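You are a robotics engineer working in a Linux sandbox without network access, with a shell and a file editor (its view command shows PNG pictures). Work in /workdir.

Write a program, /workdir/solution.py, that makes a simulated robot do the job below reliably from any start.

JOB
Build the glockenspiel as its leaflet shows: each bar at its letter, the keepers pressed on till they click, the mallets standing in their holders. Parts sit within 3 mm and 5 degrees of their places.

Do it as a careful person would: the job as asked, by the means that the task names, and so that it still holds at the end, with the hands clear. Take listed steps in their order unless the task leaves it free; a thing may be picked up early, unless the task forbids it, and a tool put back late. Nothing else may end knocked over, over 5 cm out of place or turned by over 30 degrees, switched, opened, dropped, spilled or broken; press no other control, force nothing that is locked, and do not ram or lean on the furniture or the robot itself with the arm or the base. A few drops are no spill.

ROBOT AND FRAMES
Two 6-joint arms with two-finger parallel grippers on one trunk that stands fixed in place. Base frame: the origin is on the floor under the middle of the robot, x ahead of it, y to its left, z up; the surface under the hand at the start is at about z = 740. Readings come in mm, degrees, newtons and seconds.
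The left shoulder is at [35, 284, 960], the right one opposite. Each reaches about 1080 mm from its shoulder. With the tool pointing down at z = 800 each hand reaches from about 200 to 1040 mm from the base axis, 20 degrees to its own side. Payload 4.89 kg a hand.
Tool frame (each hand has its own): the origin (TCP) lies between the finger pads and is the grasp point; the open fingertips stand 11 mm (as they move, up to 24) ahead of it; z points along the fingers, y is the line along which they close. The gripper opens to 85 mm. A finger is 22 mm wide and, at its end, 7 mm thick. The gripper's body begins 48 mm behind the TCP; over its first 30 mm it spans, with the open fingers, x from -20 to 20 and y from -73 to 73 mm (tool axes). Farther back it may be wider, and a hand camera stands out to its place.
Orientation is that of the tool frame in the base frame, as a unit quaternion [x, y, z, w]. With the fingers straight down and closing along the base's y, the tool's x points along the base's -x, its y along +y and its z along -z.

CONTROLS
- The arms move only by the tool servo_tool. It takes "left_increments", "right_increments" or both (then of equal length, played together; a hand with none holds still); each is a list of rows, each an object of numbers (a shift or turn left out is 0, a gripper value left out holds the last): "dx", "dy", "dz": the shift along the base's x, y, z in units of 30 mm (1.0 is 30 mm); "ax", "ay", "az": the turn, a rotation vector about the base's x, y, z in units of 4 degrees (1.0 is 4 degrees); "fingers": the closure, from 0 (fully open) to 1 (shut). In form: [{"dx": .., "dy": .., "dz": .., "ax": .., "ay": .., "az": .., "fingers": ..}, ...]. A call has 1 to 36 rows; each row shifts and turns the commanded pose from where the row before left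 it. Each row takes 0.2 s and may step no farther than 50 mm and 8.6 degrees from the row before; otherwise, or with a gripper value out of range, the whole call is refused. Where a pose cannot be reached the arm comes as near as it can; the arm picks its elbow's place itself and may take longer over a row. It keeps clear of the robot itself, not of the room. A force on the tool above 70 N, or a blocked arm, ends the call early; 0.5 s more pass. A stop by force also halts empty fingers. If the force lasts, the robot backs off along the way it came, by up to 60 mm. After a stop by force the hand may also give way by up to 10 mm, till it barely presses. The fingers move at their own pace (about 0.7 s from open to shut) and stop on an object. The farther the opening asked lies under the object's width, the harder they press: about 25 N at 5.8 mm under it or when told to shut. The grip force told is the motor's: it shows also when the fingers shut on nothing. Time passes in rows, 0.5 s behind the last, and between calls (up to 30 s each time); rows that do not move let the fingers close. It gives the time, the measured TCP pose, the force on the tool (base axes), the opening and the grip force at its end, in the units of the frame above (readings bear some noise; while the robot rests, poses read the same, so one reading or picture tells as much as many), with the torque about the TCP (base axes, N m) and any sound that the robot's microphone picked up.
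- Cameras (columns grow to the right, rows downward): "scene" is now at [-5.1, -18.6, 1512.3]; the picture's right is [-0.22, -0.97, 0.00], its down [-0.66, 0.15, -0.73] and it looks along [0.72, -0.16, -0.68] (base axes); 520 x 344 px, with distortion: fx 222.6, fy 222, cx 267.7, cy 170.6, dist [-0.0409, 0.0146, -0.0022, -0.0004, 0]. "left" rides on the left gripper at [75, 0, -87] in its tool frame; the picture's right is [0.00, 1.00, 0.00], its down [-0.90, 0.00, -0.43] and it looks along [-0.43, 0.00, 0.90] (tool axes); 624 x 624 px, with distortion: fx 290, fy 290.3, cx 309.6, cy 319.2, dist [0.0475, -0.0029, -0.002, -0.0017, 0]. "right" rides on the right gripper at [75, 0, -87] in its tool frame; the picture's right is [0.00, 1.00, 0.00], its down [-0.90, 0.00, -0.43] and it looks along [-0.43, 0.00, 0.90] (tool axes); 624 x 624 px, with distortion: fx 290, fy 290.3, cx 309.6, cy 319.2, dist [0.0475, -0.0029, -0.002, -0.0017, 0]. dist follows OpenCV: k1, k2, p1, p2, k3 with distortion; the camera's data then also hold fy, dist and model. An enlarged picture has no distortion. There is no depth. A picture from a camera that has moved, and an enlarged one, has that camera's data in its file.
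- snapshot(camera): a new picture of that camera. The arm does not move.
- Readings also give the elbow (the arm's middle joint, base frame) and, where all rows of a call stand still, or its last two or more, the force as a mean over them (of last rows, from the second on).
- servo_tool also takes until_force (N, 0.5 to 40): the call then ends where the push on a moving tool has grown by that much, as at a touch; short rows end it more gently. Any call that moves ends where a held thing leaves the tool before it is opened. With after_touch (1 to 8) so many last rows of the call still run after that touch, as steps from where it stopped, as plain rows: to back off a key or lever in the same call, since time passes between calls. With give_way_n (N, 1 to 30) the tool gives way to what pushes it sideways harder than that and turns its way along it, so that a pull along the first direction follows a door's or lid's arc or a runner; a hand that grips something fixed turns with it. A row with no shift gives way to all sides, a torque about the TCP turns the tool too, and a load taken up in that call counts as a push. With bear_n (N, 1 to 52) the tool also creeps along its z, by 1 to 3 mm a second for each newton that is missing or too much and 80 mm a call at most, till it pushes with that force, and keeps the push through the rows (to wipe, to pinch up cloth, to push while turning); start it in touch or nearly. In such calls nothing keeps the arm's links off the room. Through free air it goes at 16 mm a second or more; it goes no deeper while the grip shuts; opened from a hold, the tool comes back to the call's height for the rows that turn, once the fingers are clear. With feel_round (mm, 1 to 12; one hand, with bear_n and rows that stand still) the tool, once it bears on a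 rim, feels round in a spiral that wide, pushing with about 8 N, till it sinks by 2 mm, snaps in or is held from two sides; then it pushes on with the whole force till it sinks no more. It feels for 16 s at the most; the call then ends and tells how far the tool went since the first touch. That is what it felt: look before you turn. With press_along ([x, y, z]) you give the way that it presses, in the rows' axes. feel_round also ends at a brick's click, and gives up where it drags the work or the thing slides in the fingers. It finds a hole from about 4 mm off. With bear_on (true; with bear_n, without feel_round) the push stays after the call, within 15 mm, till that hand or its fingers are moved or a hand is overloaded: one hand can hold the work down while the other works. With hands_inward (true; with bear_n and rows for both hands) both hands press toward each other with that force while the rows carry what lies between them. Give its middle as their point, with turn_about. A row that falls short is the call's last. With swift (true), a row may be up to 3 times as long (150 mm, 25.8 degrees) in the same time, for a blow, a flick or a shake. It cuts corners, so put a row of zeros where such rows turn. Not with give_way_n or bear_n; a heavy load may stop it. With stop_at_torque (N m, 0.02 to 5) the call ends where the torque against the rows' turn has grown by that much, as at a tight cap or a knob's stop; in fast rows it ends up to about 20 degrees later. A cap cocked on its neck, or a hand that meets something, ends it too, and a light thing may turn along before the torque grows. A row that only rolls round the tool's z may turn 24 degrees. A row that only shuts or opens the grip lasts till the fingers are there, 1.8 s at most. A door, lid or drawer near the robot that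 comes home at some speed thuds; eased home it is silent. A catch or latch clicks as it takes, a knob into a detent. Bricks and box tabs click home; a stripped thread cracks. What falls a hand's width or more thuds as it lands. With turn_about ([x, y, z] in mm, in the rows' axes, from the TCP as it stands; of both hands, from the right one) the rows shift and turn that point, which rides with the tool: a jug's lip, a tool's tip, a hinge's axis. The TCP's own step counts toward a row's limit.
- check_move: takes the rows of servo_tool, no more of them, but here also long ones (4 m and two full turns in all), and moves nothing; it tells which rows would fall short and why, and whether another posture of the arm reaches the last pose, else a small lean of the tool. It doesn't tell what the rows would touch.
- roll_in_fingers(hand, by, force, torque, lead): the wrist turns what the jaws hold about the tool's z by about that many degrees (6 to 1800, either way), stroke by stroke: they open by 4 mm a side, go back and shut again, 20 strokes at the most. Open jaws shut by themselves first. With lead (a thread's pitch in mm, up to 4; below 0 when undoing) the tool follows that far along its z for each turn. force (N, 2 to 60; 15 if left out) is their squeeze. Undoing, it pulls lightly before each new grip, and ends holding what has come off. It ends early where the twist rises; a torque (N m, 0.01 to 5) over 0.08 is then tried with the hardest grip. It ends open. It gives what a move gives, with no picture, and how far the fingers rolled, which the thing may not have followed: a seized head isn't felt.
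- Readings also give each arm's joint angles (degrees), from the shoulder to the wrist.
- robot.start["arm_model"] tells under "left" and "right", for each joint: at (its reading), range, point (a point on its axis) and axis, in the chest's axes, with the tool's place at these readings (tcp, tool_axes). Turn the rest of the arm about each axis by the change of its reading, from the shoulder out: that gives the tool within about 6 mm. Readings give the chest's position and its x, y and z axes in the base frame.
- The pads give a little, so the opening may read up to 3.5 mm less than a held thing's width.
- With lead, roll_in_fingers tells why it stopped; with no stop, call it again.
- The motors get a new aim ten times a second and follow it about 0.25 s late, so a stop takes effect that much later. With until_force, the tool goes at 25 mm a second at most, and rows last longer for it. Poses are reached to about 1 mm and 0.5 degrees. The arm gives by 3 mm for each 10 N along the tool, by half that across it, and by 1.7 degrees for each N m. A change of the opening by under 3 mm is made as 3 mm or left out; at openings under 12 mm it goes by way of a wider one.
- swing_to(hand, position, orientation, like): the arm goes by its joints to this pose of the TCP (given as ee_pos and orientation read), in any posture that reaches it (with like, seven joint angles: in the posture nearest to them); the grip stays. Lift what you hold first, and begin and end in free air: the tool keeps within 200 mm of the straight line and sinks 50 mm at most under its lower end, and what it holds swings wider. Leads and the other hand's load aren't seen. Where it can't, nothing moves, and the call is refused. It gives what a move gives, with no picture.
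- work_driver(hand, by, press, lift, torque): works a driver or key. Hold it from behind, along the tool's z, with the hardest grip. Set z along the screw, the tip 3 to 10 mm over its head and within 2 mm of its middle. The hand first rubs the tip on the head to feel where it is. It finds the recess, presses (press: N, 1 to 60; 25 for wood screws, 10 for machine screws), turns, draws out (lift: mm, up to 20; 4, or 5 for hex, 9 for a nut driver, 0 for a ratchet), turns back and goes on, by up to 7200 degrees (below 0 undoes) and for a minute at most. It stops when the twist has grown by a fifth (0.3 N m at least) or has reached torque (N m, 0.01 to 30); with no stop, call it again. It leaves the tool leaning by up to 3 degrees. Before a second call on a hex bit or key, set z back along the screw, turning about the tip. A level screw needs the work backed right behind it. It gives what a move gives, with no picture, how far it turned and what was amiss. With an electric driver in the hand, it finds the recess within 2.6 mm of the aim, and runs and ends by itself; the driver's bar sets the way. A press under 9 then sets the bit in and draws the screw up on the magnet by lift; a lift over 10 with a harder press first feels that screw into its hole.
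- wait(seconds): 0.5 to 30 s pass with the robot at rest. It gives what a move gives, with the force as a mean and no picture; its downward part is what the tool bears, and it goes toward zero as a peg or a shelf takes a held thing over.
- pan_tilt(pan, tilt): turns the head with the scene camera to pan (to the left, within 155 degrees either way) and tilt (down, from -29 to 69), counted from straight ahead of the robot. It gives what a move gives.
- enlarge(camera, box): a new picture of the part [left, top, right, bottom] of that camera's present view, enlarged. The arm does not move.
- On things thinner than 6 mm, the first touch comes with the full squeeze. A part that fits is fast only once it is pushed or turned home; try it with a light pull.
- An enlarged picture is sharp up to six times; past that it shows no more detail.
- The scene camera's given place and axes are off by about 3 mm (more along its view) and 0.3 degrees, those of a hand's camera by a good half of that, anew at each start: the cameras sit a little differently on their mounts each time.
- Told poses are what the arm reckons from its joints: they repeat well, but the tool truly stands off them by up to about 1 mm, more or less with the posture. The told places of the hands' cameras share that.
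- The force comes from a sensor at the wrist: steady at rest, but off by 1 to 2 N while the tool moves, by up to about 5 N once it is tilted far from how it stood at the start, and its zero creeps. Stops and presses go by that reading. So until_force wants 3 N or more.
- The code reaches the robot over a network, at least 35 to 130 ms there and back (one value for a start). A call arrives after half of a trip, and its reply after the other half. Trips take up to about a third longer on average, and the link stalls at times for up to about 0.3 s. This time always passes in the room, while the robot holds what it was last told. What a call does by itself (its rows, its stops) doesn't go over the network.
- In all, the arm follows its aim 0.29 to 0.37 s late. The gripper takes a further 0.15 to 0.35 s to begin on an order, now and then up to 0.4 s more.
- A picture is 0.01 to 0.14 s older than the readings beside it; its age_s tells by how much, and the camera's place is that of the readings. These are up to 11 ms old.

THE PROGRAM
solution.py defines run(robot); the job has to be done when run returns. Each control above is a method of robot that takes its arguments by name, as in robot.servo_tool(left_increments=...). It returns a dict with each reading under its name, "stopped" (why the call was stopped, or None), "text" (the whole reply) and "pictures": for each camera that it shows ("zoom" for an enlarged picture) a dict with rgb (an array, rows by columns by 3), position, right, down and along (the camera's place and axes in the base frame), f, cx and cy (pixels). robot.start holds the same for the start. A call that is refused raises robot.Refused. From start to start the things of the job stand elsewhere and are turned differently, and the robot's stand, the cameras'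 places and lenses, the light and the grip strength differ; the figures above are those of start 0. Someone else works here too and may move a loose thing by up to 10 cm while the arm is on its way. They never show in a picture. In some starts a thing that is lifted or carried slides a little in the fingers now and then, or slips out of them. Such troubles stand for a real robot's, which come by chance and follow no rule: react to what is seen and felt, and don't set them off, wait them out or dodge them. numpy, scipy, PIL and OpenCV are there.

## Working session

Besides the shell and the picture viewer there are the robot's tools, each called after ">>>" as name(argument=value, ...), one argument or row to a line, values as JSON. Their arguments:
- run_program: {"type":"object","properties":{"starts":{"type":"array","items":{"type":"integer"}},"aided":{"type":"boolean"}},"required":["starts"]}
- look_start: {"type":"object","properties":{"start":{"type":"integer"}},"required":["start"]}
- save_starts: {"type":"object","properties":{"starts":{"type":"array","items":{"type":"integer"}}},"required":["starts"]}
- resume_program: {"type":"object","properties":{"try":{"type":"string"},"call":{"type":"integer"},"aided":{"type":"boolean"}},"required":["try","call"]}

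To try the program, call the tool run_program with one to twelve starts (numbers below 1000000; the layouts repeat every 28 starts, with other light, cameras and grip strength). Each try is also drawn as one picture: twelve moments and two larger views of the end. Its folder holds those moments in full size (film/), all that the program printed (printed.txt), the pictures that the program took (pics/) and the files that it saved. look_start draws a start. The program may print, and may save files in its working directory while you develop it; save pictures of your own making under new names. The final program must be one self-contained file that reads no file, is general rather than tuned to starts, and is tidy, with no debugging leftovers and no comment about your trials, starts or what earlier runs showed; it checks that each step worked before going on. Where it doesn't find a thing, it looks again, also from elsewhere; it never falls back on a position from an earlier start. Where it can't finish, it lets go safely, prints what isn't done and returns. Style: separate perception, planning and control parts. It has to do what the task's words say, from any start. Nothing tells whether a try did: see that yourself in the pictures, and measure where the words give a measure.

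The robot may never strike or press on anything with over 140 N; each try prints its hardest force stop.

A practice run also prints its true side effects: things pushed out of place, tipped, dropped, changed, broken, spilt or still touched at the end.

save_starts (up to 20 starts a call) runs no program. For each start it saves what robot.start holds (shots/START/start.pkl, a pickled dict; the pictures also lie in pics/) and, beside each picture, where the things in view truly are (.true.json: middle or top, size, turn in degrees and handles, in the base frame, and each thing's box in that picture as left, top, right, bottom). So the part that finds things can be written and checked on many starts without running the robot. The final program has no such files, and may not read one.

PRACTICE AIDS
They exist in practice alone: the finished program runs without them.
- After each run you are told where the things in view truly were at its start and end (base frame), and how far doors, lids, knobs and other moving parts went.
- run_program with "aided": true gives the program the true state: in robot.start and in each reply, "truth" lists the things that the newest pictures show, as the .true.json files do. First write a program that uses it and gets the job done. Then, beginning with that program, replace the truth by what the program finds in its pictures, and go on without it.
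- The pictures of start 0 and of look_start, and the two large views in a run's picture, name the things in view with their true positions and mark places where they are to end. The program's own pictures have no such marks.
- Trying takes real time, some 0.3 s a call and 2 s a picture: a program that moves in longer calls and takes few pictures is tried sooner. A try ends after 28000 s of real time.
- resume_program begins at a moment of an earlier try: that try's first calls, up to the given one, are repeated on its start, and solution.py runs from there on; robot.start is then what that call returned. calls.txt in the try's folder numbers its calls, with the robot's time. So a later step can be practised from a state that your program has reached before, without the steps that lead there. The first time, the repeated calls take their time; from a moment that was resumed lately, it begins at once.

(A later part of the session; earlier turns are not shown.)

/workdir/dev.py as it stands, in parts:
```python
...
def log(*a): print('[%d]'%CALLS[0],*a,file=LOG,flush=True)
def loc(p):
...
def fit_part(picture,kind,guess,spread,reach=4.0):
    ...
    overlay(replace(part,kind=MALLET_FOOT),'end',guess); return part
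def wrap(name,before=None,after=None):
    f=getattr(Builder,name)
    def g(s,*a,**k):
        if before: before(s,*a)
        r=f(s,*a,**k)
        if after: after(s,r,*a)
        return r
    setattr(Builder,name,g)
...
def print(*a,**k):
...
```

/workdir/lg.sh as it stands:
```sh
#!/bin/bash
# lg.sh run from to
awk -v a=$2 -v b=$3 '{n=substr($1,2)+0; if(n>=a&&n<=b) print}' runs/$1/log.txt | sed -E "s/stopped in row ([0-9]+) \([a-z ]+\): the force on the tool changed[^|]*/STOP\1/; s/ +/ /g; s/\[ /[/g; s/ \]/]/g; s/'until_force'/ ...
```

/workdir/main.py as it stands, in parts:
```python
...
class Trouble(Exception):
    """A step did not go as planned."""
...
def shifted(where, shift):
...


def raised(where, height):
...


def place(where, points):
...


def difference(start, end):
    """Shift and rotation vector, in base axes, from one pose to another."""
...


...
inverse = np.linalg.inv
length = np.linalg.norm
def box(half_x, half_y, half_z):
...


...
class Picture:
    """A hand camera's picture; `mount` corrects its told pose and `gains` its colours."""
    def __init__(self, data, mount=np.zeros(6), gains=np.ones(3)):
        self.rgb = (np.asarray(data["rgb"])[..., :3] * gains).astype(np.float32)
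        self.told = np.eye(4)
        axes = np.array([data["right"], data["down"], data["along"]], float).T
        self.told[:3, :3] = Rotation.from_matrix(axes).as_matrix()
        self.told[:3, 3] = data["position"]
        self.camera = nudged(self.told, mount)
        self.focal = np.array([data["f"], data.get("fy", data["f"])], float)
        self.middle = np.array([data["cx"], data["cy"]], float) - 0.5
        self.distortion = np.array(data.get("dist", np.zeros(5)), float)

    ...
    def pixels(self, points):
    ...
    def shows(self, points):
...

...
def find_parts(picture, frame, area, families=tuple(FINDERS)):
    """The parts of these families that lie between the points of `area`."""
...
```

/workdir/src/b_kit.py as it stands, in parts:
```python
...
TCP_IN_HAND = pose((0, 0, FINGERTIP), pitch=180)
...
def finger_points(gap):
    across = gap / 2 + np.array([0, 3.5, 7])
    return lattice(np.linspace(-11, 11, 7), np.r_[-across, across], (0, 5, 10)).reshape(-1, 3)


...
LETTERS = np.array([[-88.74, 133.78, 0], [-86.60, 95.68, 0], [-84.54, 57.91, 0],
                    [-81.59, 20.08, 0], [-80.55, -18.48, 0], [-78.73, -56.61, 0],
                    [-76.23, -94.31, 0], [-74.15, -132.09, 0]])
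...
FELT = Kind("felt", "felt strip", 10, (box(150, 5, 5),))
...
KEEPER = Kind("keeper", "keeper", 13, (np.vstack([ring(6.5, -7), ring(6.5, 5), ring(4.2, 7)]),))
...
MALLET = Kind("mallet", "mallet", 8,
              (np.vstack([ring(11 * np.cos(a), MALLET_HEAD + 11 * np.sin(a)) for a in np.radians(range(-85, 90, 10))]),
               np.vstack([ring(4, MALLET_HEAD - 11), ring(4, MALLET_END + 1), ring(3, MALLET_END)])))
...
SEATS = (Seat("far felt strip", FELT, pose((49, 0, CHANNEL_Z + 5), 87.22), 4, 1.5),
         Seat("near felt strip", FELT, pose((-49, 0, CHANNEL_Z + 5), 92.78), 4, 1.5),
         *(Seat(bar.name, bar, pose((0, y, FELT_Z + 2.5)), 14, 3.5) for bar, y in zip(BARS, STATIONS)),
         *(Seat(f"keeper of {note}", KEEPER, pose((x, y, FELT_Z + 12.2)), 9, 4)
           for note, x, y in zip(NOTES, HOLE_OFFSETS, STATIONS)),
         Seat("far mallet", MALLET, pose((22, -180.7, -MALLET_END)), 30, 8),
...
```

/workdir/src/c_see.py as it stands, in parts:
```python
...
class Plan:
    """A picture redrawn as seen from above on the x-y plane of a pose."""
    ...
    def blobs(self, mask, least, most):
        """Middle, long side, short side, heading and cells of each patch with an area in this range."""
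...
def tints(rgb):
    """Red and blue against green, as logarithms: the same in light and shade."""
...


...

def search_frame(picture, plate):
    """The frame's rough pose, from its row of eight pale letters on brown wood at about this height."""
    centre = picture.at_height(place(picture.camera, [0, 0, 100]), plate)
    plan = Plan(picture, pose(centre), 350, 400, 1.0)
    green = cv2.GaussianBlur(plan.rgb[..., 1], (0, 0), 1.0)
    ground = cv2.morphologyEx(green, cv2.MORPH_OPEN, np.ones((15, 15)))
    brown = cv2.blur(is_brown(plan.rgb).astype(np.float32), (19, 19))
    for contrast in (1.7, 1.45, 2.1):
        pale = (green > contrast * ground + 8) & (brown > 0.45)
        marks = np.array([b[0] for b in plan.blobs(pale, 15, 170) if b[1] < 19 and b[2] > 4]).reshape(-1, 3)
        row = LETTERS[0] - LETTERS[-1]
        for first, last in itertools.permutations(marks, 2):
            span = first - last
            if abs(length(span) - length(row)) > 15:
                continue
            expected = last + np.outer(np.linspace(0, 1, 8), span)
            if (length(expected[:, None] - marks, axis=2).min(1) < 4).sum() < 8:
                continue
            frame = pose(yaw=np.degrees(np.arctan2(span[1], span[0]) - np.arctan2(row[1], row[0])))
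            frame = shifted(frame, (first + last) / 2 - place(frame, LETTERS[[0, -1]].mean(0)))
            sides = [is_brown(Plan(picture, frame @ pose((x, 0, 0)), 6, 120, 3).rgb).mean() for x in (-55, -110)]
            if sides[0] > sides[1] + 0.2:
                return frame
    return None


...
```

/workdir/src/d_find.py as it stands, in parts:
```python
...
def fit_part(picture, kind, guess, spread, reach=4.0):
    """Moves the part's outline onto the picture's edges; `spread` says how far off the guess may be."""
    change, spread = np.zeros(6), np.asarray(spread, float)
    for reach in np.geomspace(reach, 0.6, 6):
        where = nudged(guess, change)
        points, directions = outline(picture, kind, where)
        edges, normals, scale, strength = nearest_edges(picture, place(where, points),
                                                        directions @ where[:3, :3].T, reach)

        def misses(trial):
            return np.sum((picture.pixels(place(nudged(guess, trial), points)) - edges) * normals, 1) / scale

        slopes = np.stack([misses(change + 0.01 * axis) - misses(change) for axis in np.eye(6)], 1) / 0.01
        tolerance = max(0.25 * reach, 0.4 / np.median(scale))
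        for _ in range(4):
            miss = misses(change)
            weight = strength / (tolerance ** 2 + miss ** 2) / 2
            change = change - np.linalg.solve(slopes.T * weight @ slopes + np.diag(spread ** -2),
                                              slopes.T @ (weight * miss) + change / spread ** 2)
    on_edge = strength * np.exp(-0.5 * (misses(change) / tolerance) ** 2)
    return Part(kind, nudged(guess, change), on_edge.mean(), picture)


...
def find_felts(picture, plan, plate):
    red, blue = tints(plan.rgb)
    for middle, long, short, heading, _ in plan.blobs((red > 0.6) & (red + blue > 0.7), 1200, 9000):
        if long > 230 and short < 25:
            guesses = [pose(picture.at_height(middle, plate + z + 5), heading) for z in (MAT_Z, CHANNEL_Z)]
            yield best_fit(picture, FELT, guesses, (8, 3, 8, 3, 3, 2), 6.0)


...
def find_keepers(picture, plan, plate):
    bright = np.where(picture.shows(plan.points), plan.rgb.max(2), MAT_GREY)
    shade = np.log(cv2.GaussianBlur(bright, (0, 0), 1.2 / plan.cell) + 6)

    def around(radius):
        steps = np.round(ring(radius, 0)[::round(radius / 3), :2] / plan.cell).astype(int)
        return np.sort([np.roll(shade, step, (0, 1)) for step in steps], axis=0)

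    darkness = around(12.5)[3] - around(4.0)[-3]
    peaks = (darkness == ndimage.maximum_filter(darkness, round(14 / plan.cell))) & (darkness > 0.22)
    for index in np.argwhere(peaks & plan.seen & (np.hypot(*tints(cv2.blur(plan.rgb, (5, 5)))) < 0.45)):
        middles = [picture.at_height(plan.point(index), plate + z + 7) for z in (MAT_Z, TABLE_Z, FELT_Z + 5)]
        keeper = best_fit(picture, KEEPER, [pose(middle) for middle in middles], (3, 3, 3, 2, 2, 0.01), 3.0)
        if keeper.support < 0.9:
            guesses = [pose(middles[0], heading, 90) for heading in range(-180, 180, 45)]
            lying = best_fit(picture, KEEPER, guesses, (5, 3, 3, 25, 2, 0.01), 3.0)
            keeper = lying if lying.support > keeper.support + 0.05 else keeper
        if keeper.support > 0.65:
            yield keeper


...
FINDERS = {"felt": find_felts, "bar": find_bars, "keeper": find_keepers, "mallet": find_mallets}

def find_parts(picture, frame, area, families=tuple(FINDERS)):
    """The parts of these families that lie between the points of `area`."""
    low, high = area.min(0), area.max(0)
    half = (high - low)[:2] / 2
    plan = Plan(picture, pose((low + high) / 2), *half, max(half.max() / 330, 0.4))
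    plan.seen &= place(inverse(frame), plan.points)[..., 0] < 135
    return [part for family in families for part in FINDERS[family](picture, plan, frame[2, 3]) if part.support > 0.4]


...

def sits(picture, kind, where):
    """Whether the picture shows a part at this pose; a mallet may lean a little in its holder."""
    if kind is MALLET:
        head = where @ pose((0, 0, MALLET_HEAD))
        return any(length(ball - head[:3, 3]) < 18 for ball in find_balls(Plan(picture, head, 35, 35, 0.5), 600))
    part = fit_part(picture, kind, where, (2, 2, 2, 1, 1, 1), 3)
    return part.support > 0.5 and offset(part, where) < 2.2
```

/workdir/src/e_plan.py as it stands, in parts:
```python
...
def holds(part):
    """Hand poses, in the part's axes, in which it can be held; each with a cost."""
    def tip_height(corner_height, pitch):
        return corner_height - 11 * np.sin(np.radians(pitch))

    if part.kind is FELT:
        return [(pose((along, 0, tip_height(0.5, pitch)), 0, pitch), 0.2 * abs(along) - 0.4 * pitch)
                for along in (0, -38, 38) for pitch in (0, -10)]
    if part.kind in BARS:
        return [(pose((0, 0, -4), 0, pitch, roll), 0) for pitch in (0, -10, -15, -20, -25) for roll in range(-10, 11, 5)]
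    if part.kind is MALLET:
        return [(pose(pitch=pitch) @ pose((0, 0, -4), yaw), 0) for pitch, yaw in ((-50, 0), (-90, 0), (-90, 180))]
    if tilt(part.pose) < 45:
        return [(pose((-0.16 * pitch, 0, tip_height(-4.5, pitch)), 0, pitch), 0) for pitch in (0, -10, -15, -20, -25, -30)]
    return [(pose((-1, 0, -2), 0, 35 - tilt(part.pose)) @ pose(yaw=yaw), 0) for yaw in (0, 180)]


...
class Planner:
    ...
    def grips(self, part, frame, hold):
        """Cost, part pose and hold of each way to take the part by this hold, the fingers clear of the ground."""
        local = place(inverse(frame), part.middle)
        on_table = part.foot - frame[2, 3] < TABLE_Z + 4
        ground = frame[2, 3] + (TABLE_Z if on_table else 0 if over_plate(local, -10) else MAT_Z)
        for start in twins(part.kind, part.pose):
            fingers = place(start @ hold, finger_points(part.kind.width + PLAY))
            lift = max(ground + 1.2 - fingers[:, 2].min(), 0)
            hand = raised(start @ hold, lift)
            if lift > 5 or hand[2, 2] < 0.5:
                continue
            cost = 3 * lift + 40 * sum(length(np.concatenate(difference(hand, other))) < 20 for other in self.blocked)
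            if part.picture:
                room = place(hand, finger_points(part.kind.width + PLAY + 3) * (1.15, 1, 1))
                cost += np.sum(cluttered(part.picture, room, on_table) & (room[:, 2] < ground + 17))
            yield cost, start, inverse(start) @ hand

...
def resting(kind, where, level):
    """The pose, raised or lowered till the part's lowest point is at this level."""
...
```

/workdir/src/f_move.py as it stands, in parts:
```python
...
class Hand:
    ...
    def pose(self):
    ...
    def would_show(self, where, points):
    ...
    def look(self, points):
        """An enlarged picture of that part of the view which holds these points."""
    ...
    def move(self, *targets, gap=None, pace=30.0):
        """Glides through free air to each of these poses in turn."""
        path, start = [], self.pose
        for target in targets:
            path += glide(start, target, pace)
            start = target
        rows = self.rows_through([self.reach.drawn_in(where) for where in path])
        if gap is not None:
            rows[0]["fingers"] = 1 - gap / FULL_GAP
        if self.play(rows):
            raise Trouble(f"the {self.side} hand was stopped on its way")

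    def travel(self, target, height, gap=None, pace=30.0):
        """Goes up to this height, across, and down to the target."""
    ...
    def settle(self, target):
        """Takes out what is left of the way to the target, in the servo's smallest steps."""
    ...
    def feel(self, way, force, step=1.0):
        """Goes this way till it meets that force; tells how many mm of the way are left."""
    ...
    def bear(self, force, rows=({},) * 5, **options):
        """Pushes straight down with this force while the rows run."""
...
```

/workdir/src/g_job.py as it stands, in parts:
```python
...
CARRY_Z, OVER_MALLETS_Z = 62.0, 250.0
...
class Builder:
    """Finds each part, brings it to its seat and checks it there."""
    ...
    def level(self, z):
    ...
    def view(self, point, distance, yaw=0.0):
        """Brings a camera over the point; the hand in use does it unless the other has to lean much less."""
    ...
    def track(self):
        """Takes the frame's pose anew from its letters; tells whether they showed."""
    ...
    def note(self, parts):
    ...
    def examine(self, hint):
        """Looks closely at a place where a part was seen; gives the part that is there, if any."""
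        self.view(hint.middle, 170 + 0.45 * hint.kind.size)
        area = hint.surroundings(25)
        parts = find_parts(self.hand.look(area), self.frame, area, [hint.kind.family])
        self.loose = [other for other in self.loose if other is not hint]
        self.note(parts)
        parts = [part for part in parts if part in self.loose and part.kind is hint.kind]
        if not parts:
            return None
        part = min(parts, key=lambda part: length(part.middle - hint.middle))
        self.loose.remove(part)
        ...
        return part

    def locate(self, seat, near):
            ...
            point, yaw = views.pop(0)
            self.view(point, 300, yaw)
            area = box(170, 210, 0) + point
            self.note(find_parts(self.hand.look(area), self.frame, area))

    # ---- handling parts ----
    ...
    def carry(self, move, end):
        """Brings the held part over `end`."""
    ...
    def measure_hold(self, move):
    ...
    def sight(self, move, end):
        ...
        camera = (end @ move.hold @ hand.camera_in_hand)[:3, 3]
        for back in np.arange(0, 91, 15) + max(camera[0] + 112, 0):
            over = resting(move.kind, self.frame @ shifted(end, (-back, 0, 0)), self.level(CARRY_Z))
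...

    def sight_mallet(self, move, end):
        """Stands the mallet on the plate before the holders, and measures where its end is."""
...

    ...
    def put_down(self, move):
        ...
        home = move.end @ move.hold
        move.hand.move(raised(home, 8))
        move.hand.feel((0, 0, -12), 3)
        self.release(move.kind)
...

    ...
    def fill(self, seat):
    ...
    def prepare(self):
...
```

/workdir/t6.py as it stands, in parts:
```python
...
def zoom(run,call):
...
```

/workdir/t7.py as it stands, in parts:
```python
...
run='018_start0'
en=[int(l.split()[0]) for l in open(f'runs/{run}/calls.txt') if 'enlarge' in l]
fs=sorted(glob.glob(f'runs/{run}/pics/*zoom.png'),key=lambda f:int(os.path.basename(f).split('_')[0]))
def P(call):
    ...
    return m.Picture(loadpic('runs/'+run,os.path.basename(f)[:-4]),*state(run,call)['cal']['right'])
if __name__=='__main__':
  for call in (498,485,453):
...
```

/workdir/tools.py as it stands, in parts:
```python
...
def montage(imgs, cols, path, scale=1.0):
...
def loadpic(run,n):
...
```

```bash
cd /workdir && cat > t9.py <<'EOF'
from tools import *
import main as m, sys
def P(run,call):
    told,cam,focal,mid,gains,frame,hand=pickle.load(open(f'runs/{run}/p{call:04d}.pkl','rb'))
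    en=[int(l.split()[0]) for l in open(f'runs/{run}/calls.txt') if 'enlarge' in l]
    fs=sorted(glob.glob(f'runs/{run}/pics/*zoom.png'),key=lambda f:int(os.path.basename(f).split('_')[0]))
    i=len(fs)-len(en)+en.index(call) if call in en else -1
    p=m.Picture.__new__(m.Picture); p.told,p.camera,p.focal,p.middle,p.distortion=told,cam,focal,mid,np.zeros(5)
    p.rgb=np.array(Image.open(f'runs/{run}/p{call:04d}.jpg')).astype(np.float32)/1.2
    if i>=0:
        d=loadpic('runs/'+run,os.path.basename(fs[i])[:-4])
        if np.allclose(d['position'],told[:3,3],atol=0.01) and abs(d['f']-focal[0])<0.01: p.rgb=(d['rgb']*gains).astype(np.float32)
    p.frame,p.hand=frame,hand
    return p
def calls(run): return sorted(int(f[-8:-4]) for f in glob.glob(f'runs/{run}/p[0-9]*.pkl'))
def crop(p,X,r=40,size=240,tag=''):
    u=p.pixels(X); s=p.focal[0]/m.length(X-p.eye)*r
    M=np.array([[size/2/s,0,size/2-u[0]*size/2/s],[0,size/2/s,size/2-u[1]*size/2/s]])
    im=cv2.warpAffine(np.clip(p.rgb*1.3,0,255).astype(np.uint8),M,(size,size),flags=cv2.INTER_CUBIC)
    cv2.putText(im,tag,(3,14),0,0.45,(255,255,0),1); return im
if __name__=='__main__':
    run=sys.argv[1]; L=np.array(sys.argv[2:5],float); ims=[]
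    for c in calls(run):
        if not int(sys.argv[5])<=c<=int(sys.argv[6]): continue
        p=P(run,c); X=m.place(p.frame,L)
        if p.shows(X):
            area=m.box(60,60,0)+X
            ps=m.find_parts(p,p.frame,area,['keeper'])
            print(c,round(p.focal[0]/m.length(X-p.eye),1),[(m.place(m.inverse(p.frame),q.middle).round(),round(q.support,2)) for q in ps])
            ims.append(crop(p,X,tag=str(c)))
    montage(ims,7,'v/a.png')
EOF
python3 t9.py 020_start26 -235 -400 -14 90 514; ls runs/020_start26/pics | wc -l
```

```text
105 0.9 [(array([-209., -365.,   -5.]), np.float64(0.96))]
378 6.9 [(array([-209., -365.,   -6.]), np.float64(0.96))]
408 0.9 []
445 0.9 []
465 1.0 []
469 1.0 []
511 0.9 [(array([-235., -396.,   -6.]), np.float64(0.66))]
513 6.9 [(array([-236., -400.,  -14.]), np.float64(0.91))]
382
```

View /workdir/v/a.png

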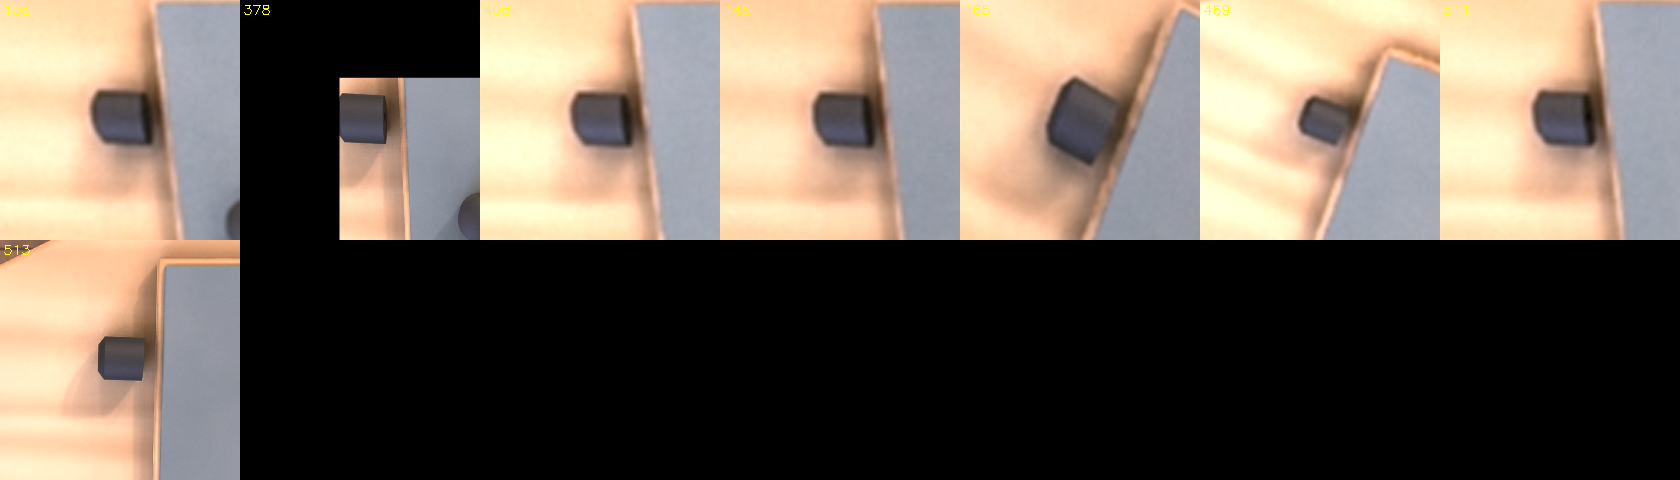

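```bash
cd /workdir && python3 - <<'EOF'
def sub(f,a,b):
    s=open(f).read(); assert s.count(a)>=1,(f,a); open(f,'w').write(s.replace(a,b))
sub('src/b_kit.py','''np.r_[-across, across], (0, 5, 10)).reshape(-1, 3)''','''np.r_[-across, across], gap ** 2 / 1000 + np.array([0, 5, 10])).reshape(-1, 3)''')
sub('src/c_see.py','''def search_frame(''','''def is_felt(rgb):
    red, blue = tints(rgb)
    return (red > 0.6) & (red + blue > 0.7)


def search_frame(''')
f='src/d_find.py'
sub(f,'''    red, blue = tints(plan.rgb)
    for middle, long, short, heading, _ in plan.blobs((red > 0.6) & (red + blue > 0.7), 1200, 9000):''','''    for middle, long, short, heading, _ in plan.blobs(is_felt(plan.rgb), 1200, 9000):''')
sub(f,'''            guesses = [pose(middles[0], heading, 90) for heading in range(-180, 180, 45)]
''','''            guesses = [pose(middle, heading, 90) for middle in middles[:2] for heading in range(-180, 180, 45)]
''')
sub(f,'''    part = fit_part(picture, kind, where, (2, 2, 2, 1, 1, 1), 3)''','''    if kind is FELT:
        return np.abs(felt_ends(picture, where)).max() < 2.5
    part = fit_part(picture, kind, where, (2, 2, 2, 1, 1, 1), 3)''')
sub(f,'''def sits(''','''def felt_ends(picture, where):
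    """By how many mm each end of a felt's top shows beyond where it is due."""
    plans = (Plan(picture, where @ pose((end, 0, 5)), 10, 2, 0.25) for end in (-150, 150))
    return np.array([20 * is_felt(plan.rgb).mean() - 10 for plan in plans])


def sits(''')
f='src/e_plan.py'
sub(f,'''        return [(pose((0, 0, -4), 0, pitch, roll), 0) for pitch in (0, -10, -15, -20, -25) for roll in range(-10, 11, 5)]
''','''        usual = itertools.product((0,), (0, -10, -15, -20, -25), (0, -5, 5, -10, 10))
        stretched = itertools.product((0, -12), (-25, -33), (-13, 13, -16, 16))
        return [(pose((along, 0, -4), 0, pitch, roll), 0.3 * abs(along)) for along, pitch, roll in (*usual, *stretched)]
''')
sub(f,'if lift > 5 or','if lift > 5.5 or')
f='src/f_move.py'
sub(f,'''raise Trouble(f"the {self.side} hand was stopped on its way")''','''raise Trouble(f"a move was stopped: {self.reading['stopped']}")''')
sub(f,'''        for _ in range(4):
            shift, turn = difference(self.pose @ TCP_IN_HAND, target @ TCP_IN_HAND)
''','''        if length(difference(self.pose, target)[0]) > 6:
            self.move(target)
        for _ in range(4):
            shift, turn = difference(self.pose @ TCP_IN_HAND, target @ TCP_IN_HAND)
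''')
f='src/g_job.py'
s=open(f).read()
a=s.index('        for back in np.arange(0, 91, 15)'); b=s.index('    def sight_mallet')
s=s[:a]+'''        places = [resting(move.kind, self.frame @ shifted(end, (-back, 0, 0)), self.level(CARRY_Z))
                  for back in np.arange(0, 141, 20) + max(camera[0] + 112, 0)]
        letters = place(self.frame, LETTERS)
        places.sort(key=lambda over: hand.would_show(shifted(over @ move.hold, (10, 0, 0)), letters).sum() < 4)
        for over in places[:4]:
            self.carry(move, over)
            if self.track():
                return self.measure_hold(move)
        raise Trouble("the frame's letters do not show")

'''+s[b:]
s=s.replace('''            self.view(point, 300, yaw)
            area = box(170, 210, 0) + point
            self.note(find_parts(self.hand.look(area), self.frame, area))
''','''            self.view(point, 300, yaw)
            for area in (QUARTERS if seat.kind is KEEPER else [box(170, 210, 0)]) + point:
                self.note(find_parts(self.hand.look(area), self.frame, area, seat.kind.family))
''')
s=s.replace("self.frame, area, [hint.kind.family])","self.frame, area, hint.kind.family)")
s=s.replace('''PECKS =''','''QUARTERS = [box(85, 110, 0) + (x, y, 0) for x in (-85, 55) for y in (-95, 95)]
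PECKS =''')
s=s.replace('''raised(home, 8))
        move.hand.feel((0, 0, -12), 3)''','''raised(home, 15))
        move.hand.feel((0, 0, -19), 3, step=1.5)''')
open(f,'w').write(s)
f='src/d_find.py'
sub(f,'''families=tuple(FINDERS)):
    """The parts of these families that''','''family):
    """The parts of this family that''')
sub(f,'[part for family in families for part in','[part for part in')
sub('dev.py',"def wrap(name","""_fe=felt_ends
def felt_ends(p,w):
    r=_fe(p,w); log('  felt ends',r); return r
def wrap(name""")
EOF
cat > e1.py <<'EOF'
_lower=Builder.lower
def lower(s,seat,home):
    hand=s.hand; above=raised(home,seat.depth+3)
    if seat.kind is FELT: offs=[(0,0,0),(0,2,0),(0,-2,0),(0,3.5,0),(1.5,0,0),(-1.5,0,0),(0,0,.6),(0,0,-.6),(1,-2,0),(0,0,0)]
    elif seat.kind is MALLET: offs=[(0,0,0),(2,0,0),(-2,0,0),(0,2,0),(0,-2,0),(3.5,0,0),(0,3.5,0),(-3,-3,0),(0,0,0)]
    else: return _lower(s,seat,home)
    for dx,dy,dyaw in offs:
        s.track() if False else 0
        tgt=shifted(above,(dx,dy,0)); tgt=pose(tgt[:3,3],dyaw)@pose(-tgt[:3,3])@tgt
        hand.travel(tgt,hand.pose[2,3]-1); hand.settle(tgt)
        e=loc(hand.pose)-loc(home)
        hand.feel((0,0,-seat.depth-6),4 if seat.kind is MALLET else 7); z1=hand.pose[2,3]-home[2,3]
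        hand.bear(6); z2=hand.pose[2,3]-home[2,3]; T=hand.torque; t0=hand.reading['t']
        hand.bear(10,feel_round=3 if seat.kind is FELT else 4); z3=hand.pose[2,3]-home[2,3]
        log('EXP',(dx,dy,dyaw),e[[0,1,3]],'z %.1f %.1f %.1f'%(z1,z2,z3),'T',T,'end',(loc(hand.pose)-loc(home))[[0,1,3]],'dt %.1f'%(hand.reading['t']-t0),hand.reading['stopped'])
        hand.move(raised(hand.pose,above[2,3]+3-hand.pose[2,3]))
    if seat.kind is MALLET: s.sight_mallet(s.held,inverse(s.frame)@s.held.end); home=s.held.end@s.held.hold
    return _lower(s,seat,home)
Builder.lower=lower
SEATS_ALL=SEATS
def build(s):
    s.prepare()
    for seat in (SEATS[0],SEATS[1],SEATS[-2]): s.fill(seat)
Builder.build=build
EOF
python3 mk.py e1.py && python3 -c "import main" && cat > t10.py <<'EOF'
from t9 import *
for run,c,k in (('020_start8',46,0),('020_start8',49,0),('020_start5',48,0),('020_start5',51,0),('020_start18',49,0),('020_start18',72,1),('020_start26',46,0),('020_start26',69,1)):
    p=P(run,c); print(run,c,m.felt_ends(p,p.frame@m.SEATS[k].pose))
EOF
python3 t10.py
```

```text
020_start8 46 [-0.4  -4.55]
020_start8 49 [-1.4  -2.74]
020_start5 48 [-2.11 -1.74]
020_start5 51 [-3.68 -0.89]
020_start18 49 [-0.68 -2.1 ]
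020_start18 72 [-1.13 -0.7 ]
020_start26 46 [-0.66 -1.18]
020_start26 69 [-1.6  -0.08]
```

>>> run_program(
  starts=[5,2],
  aided=true,
)

```text
start 5: the program ran to its end; ended at 827 s after 330 calls; force stops 0; side effects: none; picture: runs/021_start5/film.png
truly, at the start (base frame, mm): felt strip middle [813.0, -164.0, 753.0], turned -90.0 degrees; mallet middle [702.0, -143.0, 761.0], turned 0.0 degrees; felt strip middle [776.0, -164.0, 753.0], turned -90.0 degrees; mallet middle [737.0, -175.0, 761.0], turned 180.0 degrees; low c note bar middle [879.0, 123.0, 758.0], turned 0.0 degrees; d note bar middle [936.0, -451.0, 758.0], turned 0.0 degrees; e note bar middle [993.0, 123.0, 758.0], turned 0.0 degrees; f note bar middle [822.0, -451.0, 758.0], turned 0.0 degrees; g note bar middle [822.0, 123.0, 758.0], turned 0.0 degrees; a note bar middle [993.0, -451.0, 758.0], turned 0.0 degrees; b note bar middle [936.0, 123.0, 758.0], turned 0.0 degrees; high c note bar middle [879.0, -451.0, 758.0], turned 0.0 degrees; rubber keeper middle [752.0, 72.0, 755.0], turned 129.0 degrees; rubber keeper middle [769.0, -404.0, 755.0], turned 175.0 degrees; rubber keeper middle [709.0, 120.0, 755.0], turned -98.0 degrees; rubber keeper middle [718.0, -422.0, 755.0], turned -90.0 degrees
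truly, at the end (base frame, mm): felt strip middle [958.0, -149.0, 787.0], turned -92.0 degrees; mallet middle [702.0, -143.0, 761.0], turned 0.0 degrees; felt strip middle [1000.0, -152.0, 753.0], turned -92.0 degrees; mallet middle [737.0, -175.0, 761.0], turned 180.0 degrees; low c note bar middle [879.0, 123.0, 758.0], turned 0.0 degrees; d note bar middle [936.0, -451.0, 758.0], turned 0.0 degrees; e note bar middle [993.0, 123.0, 758.0], turned 0.0 degrees; f note bar middle [822.0, -451.0, 758.0], turned 0.0 degrees; g note bar middle [822.0, 123.0, 758.0], turned 0.0 degrees; a note bar middle [993.0, -451.0, 758.0], turned 0.0 degrees; b note bar middle [936.0, 123.0, 758.0], turned 0.0 degrees; high c note bar middle [879.0, -451.0, 758.0], turned 0.0 degrees; rubber keeper middle [752.0, 72.0, 755.0], turned 129.0 degrees; rubber keeper middle [769.0, -404.0, 755.0], turned 175.0 degrees; rubber keeper middle [709.0, 120.0, 755.0], turned -98.0 degrees; rubber keeper middle [718.0, -422.0, 755.0], turned -90.0 degrees
far felt strip: it does not sit right
far felt strip: it is out of reach
far felt strip: it does not sit right
far felt strip: it is out of reach
far felt strip: it is out of reach
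far felt strip: it is out of reach
far felt strip: it is out of reach
Stopped: the far felt strip could not be put in
Not done: far felt strip, near felt strip, low C bar, D bar, E bar, F bar, G bar, A bar, B bar, high C bar, keeper of low C, keeper of D, keeper of E, keeper of F, keeper of G, keeper of A, keeper of B, keeper of high C, far mallet, near mallet

start 2: the program ran to its end; ended at 599 s after 268 calls; force stops 0; side effects: none; picture: runs/021_start2/film.png
truly, at the start (base frame, mm): felt strip middle [763.0, -114.0, 753.0], turned -90.0 degrees; mallet middle [652.0, -93.0, 761.0], turned 0.0 degrees; felt strip middle [726.0, -114.0, 753.0], turned -90.0 degrees; mallet middle [687.0, -125.0, 761.0], turned 180.0 degrees; low c note bar middle [829.0, 173.0, 758.0], turned 0.0 degrees; d note bar middle [886.0, -401.0, 758.0], turned 0.0 degrees; e note bar middle [943.0, 173.0, 758.0], turned 0.0 degrees; f note bar middle [772.0, -401.0, 758.0], turned 0.0 degrees; g note bar middle [772.0, 173.0, 758.0], turned 0.0 degrees; a note bar middle [943.0, -401.0, 758.0], turned 0.0 degrees; b note bar middle [886.0, 173.0, 758.0], turned 0.0 degrees; high c note bar middle [829.0, -401.0, 758.0], turned 0.0 degrees; rubber keeper middle [691.0, 24.0, 755.0], turned -157.0 degrees; rubber keeper middle [708.0, -329.0, 755.0], turned -90.0 degrees; rubber keeper middle [668.0, 144.0, 755.0], turned -90.0 degrees; rubber keeper middle [668.0, -372.0, 755.0], turned -90.0 degrees
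truly, at the end (base frame, mm): felt strip middle [928.0, -100.0, 785.0], turned -94.0 degrees; mallet middle [652.0, -93.0, 761.0], turned 0.0 degrees; felt strip middle [959.0, -97.0, 753.0], turned -94.0 degrees; mallet middle [687.0, -125.0, 761.0], turned 180.0 degrees; low c note bar middle [829.0, 173.0, 758.0], turned 0.0 degrees; d note bar middle [886.0, -401.0, 758.0], turned 0.0 degrees; e note bar middle [943.0, 173.0, 758.0], turned 0.0 degrees; f note bar middle [772.0, -401.0, 758.0], turned 0.0 degrees; g note bar middle [772.0, 173.0, 758.0], turned 0.0 degrees; a note bar middle [943.0, -401.0, 758.0], turned 0.0 degrees; b note bar middle [886.0, 173.0, 758.0], turned 0.0 degrees; high c note bar middle [829.0, -401.0, 758.0], turned 0.0 degrees; rubber keeper middle [691.0, 24.0, 755.0], turned -157.0 degrees; rubber keeper middle [708.0, -329.0, 755.0], turned -90.0 degrees; rubber keeper middle [668.0, 144.0, 755.0], turned -90.0 degrees; rubber keeper middle [668.0, -372.0, 755.0], turned -90.0 degrees
far felt strip: it does not sit right
far felt strip: it is out of reach
near felt strip: it is out of reach
near felt strip: it is out of reach
near felt strip: something is in the way of the fingers at the felt strip
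near felt strip: it is out of reach
near felt strip: it is out of reach
near felt strip: it is out of reach
near felt strip: it is out of reach
Stopped: the near felt strip could not be put in
Not done: near felt strip, low C bar, D bar, E bar, F bar, G bar, A bar, B bar, high C bar, keeper of low C, keeper of D, keeper of E, keeper of F, keeper of G, keeper of A, keeper of B, keeper of high C, far mallet, near mallet
```

```bash
cd /workdir; for r in 021_start5 021_start2; do grep "EXP\|felt ends\|track\|PRINT" runs/$r/log.txt | head -24 | sed -E "s/ +/ /g; s/stopped in row [0-9]+ \([a-z ]+\)//" | cut -c1-260; done; ./lg.sh 021_start2 42 52 420
```

```text
[39] track True [ 941.15 -144.67 760.41 -0.11]
[44] EXP (0, 0, 0) [ 0.1 -0.5 -0.25] z 1.8 1.5 -0.4 T [-0.25 -0.02 0.06] end [-0.38 -1.83 -0.71] dt 9.9 : it sank and bears again, or is held from two sides; the commanded pose is now the measured one
[49] EXP (0, 2, 0) [-0.3 1.82 0.25] z 2.6 2.5 1.4 T [ 0.24 -0.15 0.15] end [-1.98 0.3 -1.13] dt 8.0 : it sank and bears again, or is held from two sides; the commanded pose is now the measured one
[55] EXP (0, -2, 0) [ 0.27 -2.1 -0.2 ] z -0.5 -0.6 -0.8 T [-0.37 0. -0.08] end [-0.36 -3.88 -2.02] dt 16.9 None
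[63] EXP (0, 3.5, 0) [-0.07 2.85 0.19] z 4.1 1.3 -0.5 T [ 0.29 -0.05 -0.06] end [ 0.49 -1.46 -0.11] dt 12.3 : it sank and bears again, or is held from two sides; the commanded pose is now the measured one
[68] EXP (1.5, 0, 0) [ 1.77 -0.05 -0.01] z 2.5 2.3 -0.7 T [-0.23 -0.08 -0.04] end [-2.15 -3.92 -1.03] dt 10.0 : it sank and bears again, or is held from two sides; the commanded pose is now the measured one
[75] EXP (-1.5, 0, 0) [-1.86 0.14 -0.1 ] z 0.8 0.7 -1.3 T [ 0.37 -0.07 0.01] end [-1.26 -5.65 1.37] dt 16.9 None
[83] EXP (0, 0, 0.6) [0.57 0.54 0.47] z 1.8 1.7 -0.5 T [-0.18 -0.03 0.04] end [-4.92 -5.01 -0.79] dt 11.3 : it sank and bears again, or is held from two sides; the commanded pose is now the measured one
[88] EXP (0, 0, -0.6) [ 0.34 -0.08 -0.43] z 2.2 1.7 -1.1 T [ 0.33 0.01 -0.01] end [-6.07 -3.28 -0.03] dt 9.3 None
[95] EXP (1, -2, 0) [ 0.67 -1.76 -0.06] z 1.9 1.9 -0.5 T [ 0.03 -0.07 -0.01] end [-5.99 -5.67 0.64] dt 13.1 : it sank and bears again, or is held from two sides; the commanded pose is now the measured one
[101] EXP (0, 0, 0) [-0.03 0.31 -0.16] z 1.6 1.2 -4.3 T [ 0.35 -0.08 0.12] end [14. -1.85 -2.51] dt 17.4 : it sank and bears again, or is held from two sides; the commanded pose is now the measured one
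[144] track True [ 933.68 -149.61 760.02 0.2 ]
[149] EXP (0, 0, 0) [ 0.39 -0.22 -0.25] z -0.5 -0.5 -0.2 T [ 0.02 -0.07 0.02] end [-2.22 0.9 1.14] dt 7.3 : it sank and bears again, or is held from two sides; the commanded pose is now the measured one
[154] EXP (0, 2, 0) [-0.14 2.43 -0.07] z 0.3 0.3 -0.6 T [ 0.33 -0.01 -0.04] end [-3.23 -1.13 -0.03] dt 9.7 : it sank and bears again, or is held from two sides; the commanded pose is now the measured one
[159] EXP (0, -2, 0) [ 0.05 -2.46 0.07] z 0.5 0.4 -0.2 T [-0.21 0.15 0.04] end [-2.51 -3.52 0.78] dt 16.9 None
[165] EXP (0, 3.5, 0) [-0.46 3.51 0.08] z 1.2 1.2 -0.4 T [ 0.47 -0.09 0.01] end [-6.59 -1.73 1.54] dt 11.0 : it sank and bears again, or is held from two sides; the commanded pose is now the measured one
[170] EXP (1.5, 0, 0) [ 1.59 0.15 -0.11] z 1.5 1.4 -0.3 T [ 0.51 -0.04 0.1 ] end [ 2.71 -2.57 0.14] dt 16.9 None
[175] EXP (-1.5, 0, 0) [-1.65 -0.01 -0.22] z 1.4 1.3 -3.9 T [ 0.39 -0.02 0.1 ] end [ 8.89 -6.74 -1.29] dt 15.3 : it sank and bears again, or is held from two sides; the commanded pose is now the measured one
[180] EXP (0, 0, 0.6) [ 0.49 -0.17 0.58] z -0.5 -0.6 -1.3 T [ 0.15 -0.12 -0.15] end [ 7.18 -8.61 -2.63] dt 10.3 None
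[186] EXP (0, 0, -0.6) [-0.18 -0.43 -0.58] z 1.7 1.4 -3.7 T [-0.2 -0.02 0.02] end [ 7.03 -0.13 -1.29] dt 12.4 : it sank and bears again, or is held from two sides; the commanded pose is now the measured one
[191] EXP (1, -2, 0) [ 1.15 -1.77 0.07] z -0.4 -0.6 -0.5 T [0.05 0. 0.02] end [1.36 2.93 1.3 ] dt 16.9 None
[198] EXP (0, 0, 0) [ 0.32 -0.36 0.23] z -0.5 -0.6 -4.1 T [ 0.05 -0.02 0.02] end [2.76 2.57 0.91] dt 16.9 None
[206] track False [ 933.68 -149.61 760.02 0.2 ]
[207] felt ends [-10. -10.]
[39] track False [889.52 -95.33 760.95 -0.12]
[41] track True [889.59 -95.13 760.76 -0.1 ]
[46] EXP (0, 0, 0) [ 0.06 0.15 -0.01] z -0.1 -0.2 -0.1 T [-0.29 -0.04 0. ] end [ 1.36 1.18 -0.46] dt 5.6 : it sank and bears again, or is held from two sides; the commanded pose is now the measured one
[51] EXP (0, 2, 0) [ 0.16 1.98 -0.22] z 1.8 1.8 -0.2 T [0.31 0.02 0.01] end [-0.92 0.12 0.21] dt 11.1 : it sank and bears again, or is held from two sides; the commanded pose is now the measured one
[56] EXP (0, -2, 0) [ 0.47 -1.58 -0. ] z -0.3 -0.3 -0.2 T [-0.32 0. -0.09] end [-2.73 -2.78 0.21] dt 6.4 : it sank and bears again, or is held from two sides; the commanded pose is now the measured one
[62] EXP (0, 3.5, 0) [-0.24 3.25 -0.1 ] z 3.1 3.2 -0.5 T [0.22 0.01 0.03] end [-1.59 -4.34 0.01] dt 16.9 None
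[68] EXP (1.5, 0, 0) [1.19 0.29 0.03] z 3.3 3.3 -0.4 T [0.29 0. 0.02] end [-2.38 -0.01 -0.8 ] dt 15.1 : it sank and bears again, or is held from two sides; the commanded pose is now the measured one
[75] EXP (-1.5, 0, 0) [-1.9 -0.02 -0.08] z 1.5 1.3 -0.4 T [-0.52 -0.02 0. ] end [-2.96 2.38 -0.16] dt 7.9 : it sank and bears again, or is held from two sides; the commanded pose is now the measured one
[80] EXP (0, 0, 0.6) [0.06 0.08 0.67] z 0.7 0.3 -0.5 T [ 0.31 0.04 -0.13] end [-0.46 -0.07 0.73] dt 16.9 None
[87] EXP (0, 0, -0.6) [-0.34 -0.26 -0.32] z -0.2 -0.2 0.2 T [-0.47 0.07 0.07] end [-1.91 -4.21 -3.28] dt 17.1 None
[93] EXP (1, -2, 0) [ 1.43 -1.88 0.07] z 3.8 3.6 0.4 T [ 0.61 -0.09 0.14] end [10.14 -2.42 0.35] dt 3.3 None
[98] EXP (0, 0, 0) [ 0.27 -0.01 0.06] z 3.2 3.2 -2.2 T [-0.23 0.03 -0.07] end [11.01 2.64 0.79] dt 16.9 None
[118] track True [877.27 -99.59 760.78 -1.42]
[119] felt ends [-10. -10.]
[121] track True [877.45 -99.56 760.86 -1.43]
[122] felt ends [-10. -10.]
[122] PRINT far felt strip: it does not sit right
[124] track True [877.22 -99.62 760.75 -1.41]
[126] PRINT far felt strip: it is out of reach
[128] track True [877.41 -99.78 761.01 -1.43]
[138] track True [877.84 -99.48 760.91 -1.44]
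[144] EXP (0, 0, 0) [0.5 0.11 0.19] z 0.1 0.1 0.4 T [-0.07 -0.01 -0.01] end [-1.55 -1.81 0.56] dt 6.2 : it sank and bears again, or is held from two sides; the commanded pose is now the measured one
[149] EXP (0, 2, 0) [0.15 1.71 0.11] z 4.2 3.8 -0.3 T [ 0.57 -0.08 0.05] end [0.26 0.09 0.7 ] dt 12.0 : it sank and bears again, or is held from two sides; the commanded pose is now the measured one
[154] EXP (0, -2, 0) [ 0.32 -2.33 -0.06] z -0.4 -0.4 -0.4 T [-0.45 0.02 0.03] end [-2.4 -0.26 0.6 ] dt 7.4 : it sank and bears again, or is held from two sides; the commanded pose is now the measured one
[42] fit fit_held felt strip s0.3 [-109.1 0.0 67.5 86.6 0.3 -10.1] d [-0. 1.0 0.0 -0.0 0.5 -0.2] off 1.9
[44] r 10 {uf: 7} [49.8 0.1 25.6 87.4 -0.1 -10.3] F [0.4 0.3 5.4] T [-3.3 0.4 0.3] gap 7.9 40.4 
[45] r 5 {'bear_n': 6} [49.8 0.1 25.6 87.4 -0.2 -10.0] F [0.7 0.7 5.8] T [-2.9 -0.4 0.] gap 7.9 39.6 
[46] r 5 {'bear_n': 10, 'feel_round': 3} [51.2 1.4 25.6 86.8 -0.4 -9.4] F [-0.4 -0.4 1.5] T [-0.1 0.3 1.] gap 8.3 40.2 the right tool went since the first touch: [1.6, 1.2, 0.1] | stopped in row 5 (right hand): it sank and bears again, or is held from two sides; the commanded pose is now the measured one
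[46] EXP (0, 0, 0) [0.0 0.1 -0.0] z -0.1 -0.2 -0.1 T [-0.2 -0.0 0.] end [1.3 1.1 -0.4] dt 5.6 stopped in row 5 (right hand): it sank and bears again, or is held from two sides; the commanded pose is now the measured one
[49] r 10 {uf: 7} [50.2 2.7 27.6 87.0 -1.0 -10.0] F [-0.7 -0.6 2.1] T [-0.4 -0.2 -0.1] gap 7.9 40.1 STOP10
[50] r 5 {'bear_n': 6} [50.4 2.6 27.6 87.2 -0.9 -10.1] F [-0.7 0.4 5.9] T [3.1 0.2 0.1] gap 7.9 39.9 
[51] r 5 {'bear_n': 10, 'feel_round': 3} [48.9 0.4 25.5 87.5 0.7 -10.2] F [0.4 -0.7 1.8] T [-2. 0.5 -0.2] gap 7.9 39.7 the right tool went since the first touch: [-1.8, -1.5, -2.1] | stopped in row 5 (right hand): it sank and bears again, or is held from two sides; the commanded pose is now the measured one
[51] EXP (0, 2, 0) [0.1 1.9 -0.2] z 1.8 1.8 -0.2 T [0.3 0.0 0.0] end [-0.9 0.1 0.2] dt 11.1 stopped in row 5 (right hand): it sank and bears again, or is held from two sides; the commanded pose is now the measured one
```

```bash
cd /workdir && cat > t10.py <<'EOF'
from t9 import *
ims=[]
for run,c,k in (('020_start8',46,0),('020_start8',49,0),('020_start5',48,0),('020_start5',51,0),('020_start18',49,0),('020_start18',72,1),('020_start26',46,0),('020_start26',69,1)):
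    p=P(run,c); pl=m.Plan(p,p.frame@m.SEATS[k].pose@m.pose((0,0,5)),160,14,0.25)
    red,blue=m.tints(pl.rgb)
    f=m.is_felt(cv2.GaussianBlur(pl.rgb,(0,0),2))
    print(run,c,f[80:-80].mean(0)[8:-8:8].round(1), 'blue',np.median(blue[80:-80],0)[8:-8:8].round(1))
    ims.append(np.clip(pl.rgb*1.5,0,255).astype(np.uint8).transpose(1,0,2))
montage(ims,1,'v/a.png')
EOF
python3 t10.py
```

```text
020_start8 46 [0.  0.  0.  0.  0.9 1.  1.  0.9 0.9 0.1 0.  0.  0. ] blue [-0.3 -0.3 -0.2 -0.1  0.   0.   0.   0.  -0.  -0.  -0.1 -0.3 -0.4]
020_start8 49 [0.  0.  0.  0.  0.9 1.  1.  0.9 0.9 0.2 0.1 0.  0. ] blue [-0.3 -0.3 -0.2 -0.1  0.   0.   0.   0.  -0.  -0.  -0.1 -0.3 -0.4]
020_start5 48 [0.  0.  0.  0.  0.9 1.  1.  1.  0.8 0.  0.  0.  0. ] blue [-0.2 -0.1 -0.  -0.  -0.  -0.  -0.  -0.  -0.  -0.  -0.2 -0.4 -0.5]
020_start5 51 [0.  0.  0.  0.  0.7 1.  1.  0.9 0.8 0.  0.  0.  0. ] blue [-0.3 -0.3 -0.1 -0.  -0.  -0.  -0.  -0.  -0.  -0.  -0.2 -0.4 -0.4]
020_start18 49 [0.  0.  0.  0.  0.9 1.  1.  1.  0.8 0.  0.  0.  0. ] blue [-0.1 -0.1 -0.  -0.  -0.  -0.  -0.  -0.  -0.1 -0.1 -0.3 -0.5 -0.6]
020_start18 72 [0.  0.  0.  0.  1.  1.  1.  1.  0.2 0.  0.  0.  0. ] blue [-0.3 -0.4 -0.3 -0.2 -0.  -0.  -0.  -0.  -0.  -0.3 -0.5 -0.4 -0.4]
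020_start26 46 [0.  0.  0.  0.  1.  1.  1.  1.  0.8 0.  0.  0.  0. ] blue [-0.1 -0.  -0.  -0.  -0.  -0.  -0.  -0.  -0.1 -0.1 -0.3 -0.4 -0.6]
020_start26 69 [0.  0.  0.  0.  0.9 1.  1.  1.  1.  0.  0.  0.  0. ] blue [-0.3 -0.3 -0.3 -0.3 -0.  -0.  -0.  -0.  -0.  -0.1 -0.4 -0.4 -0.3]
```

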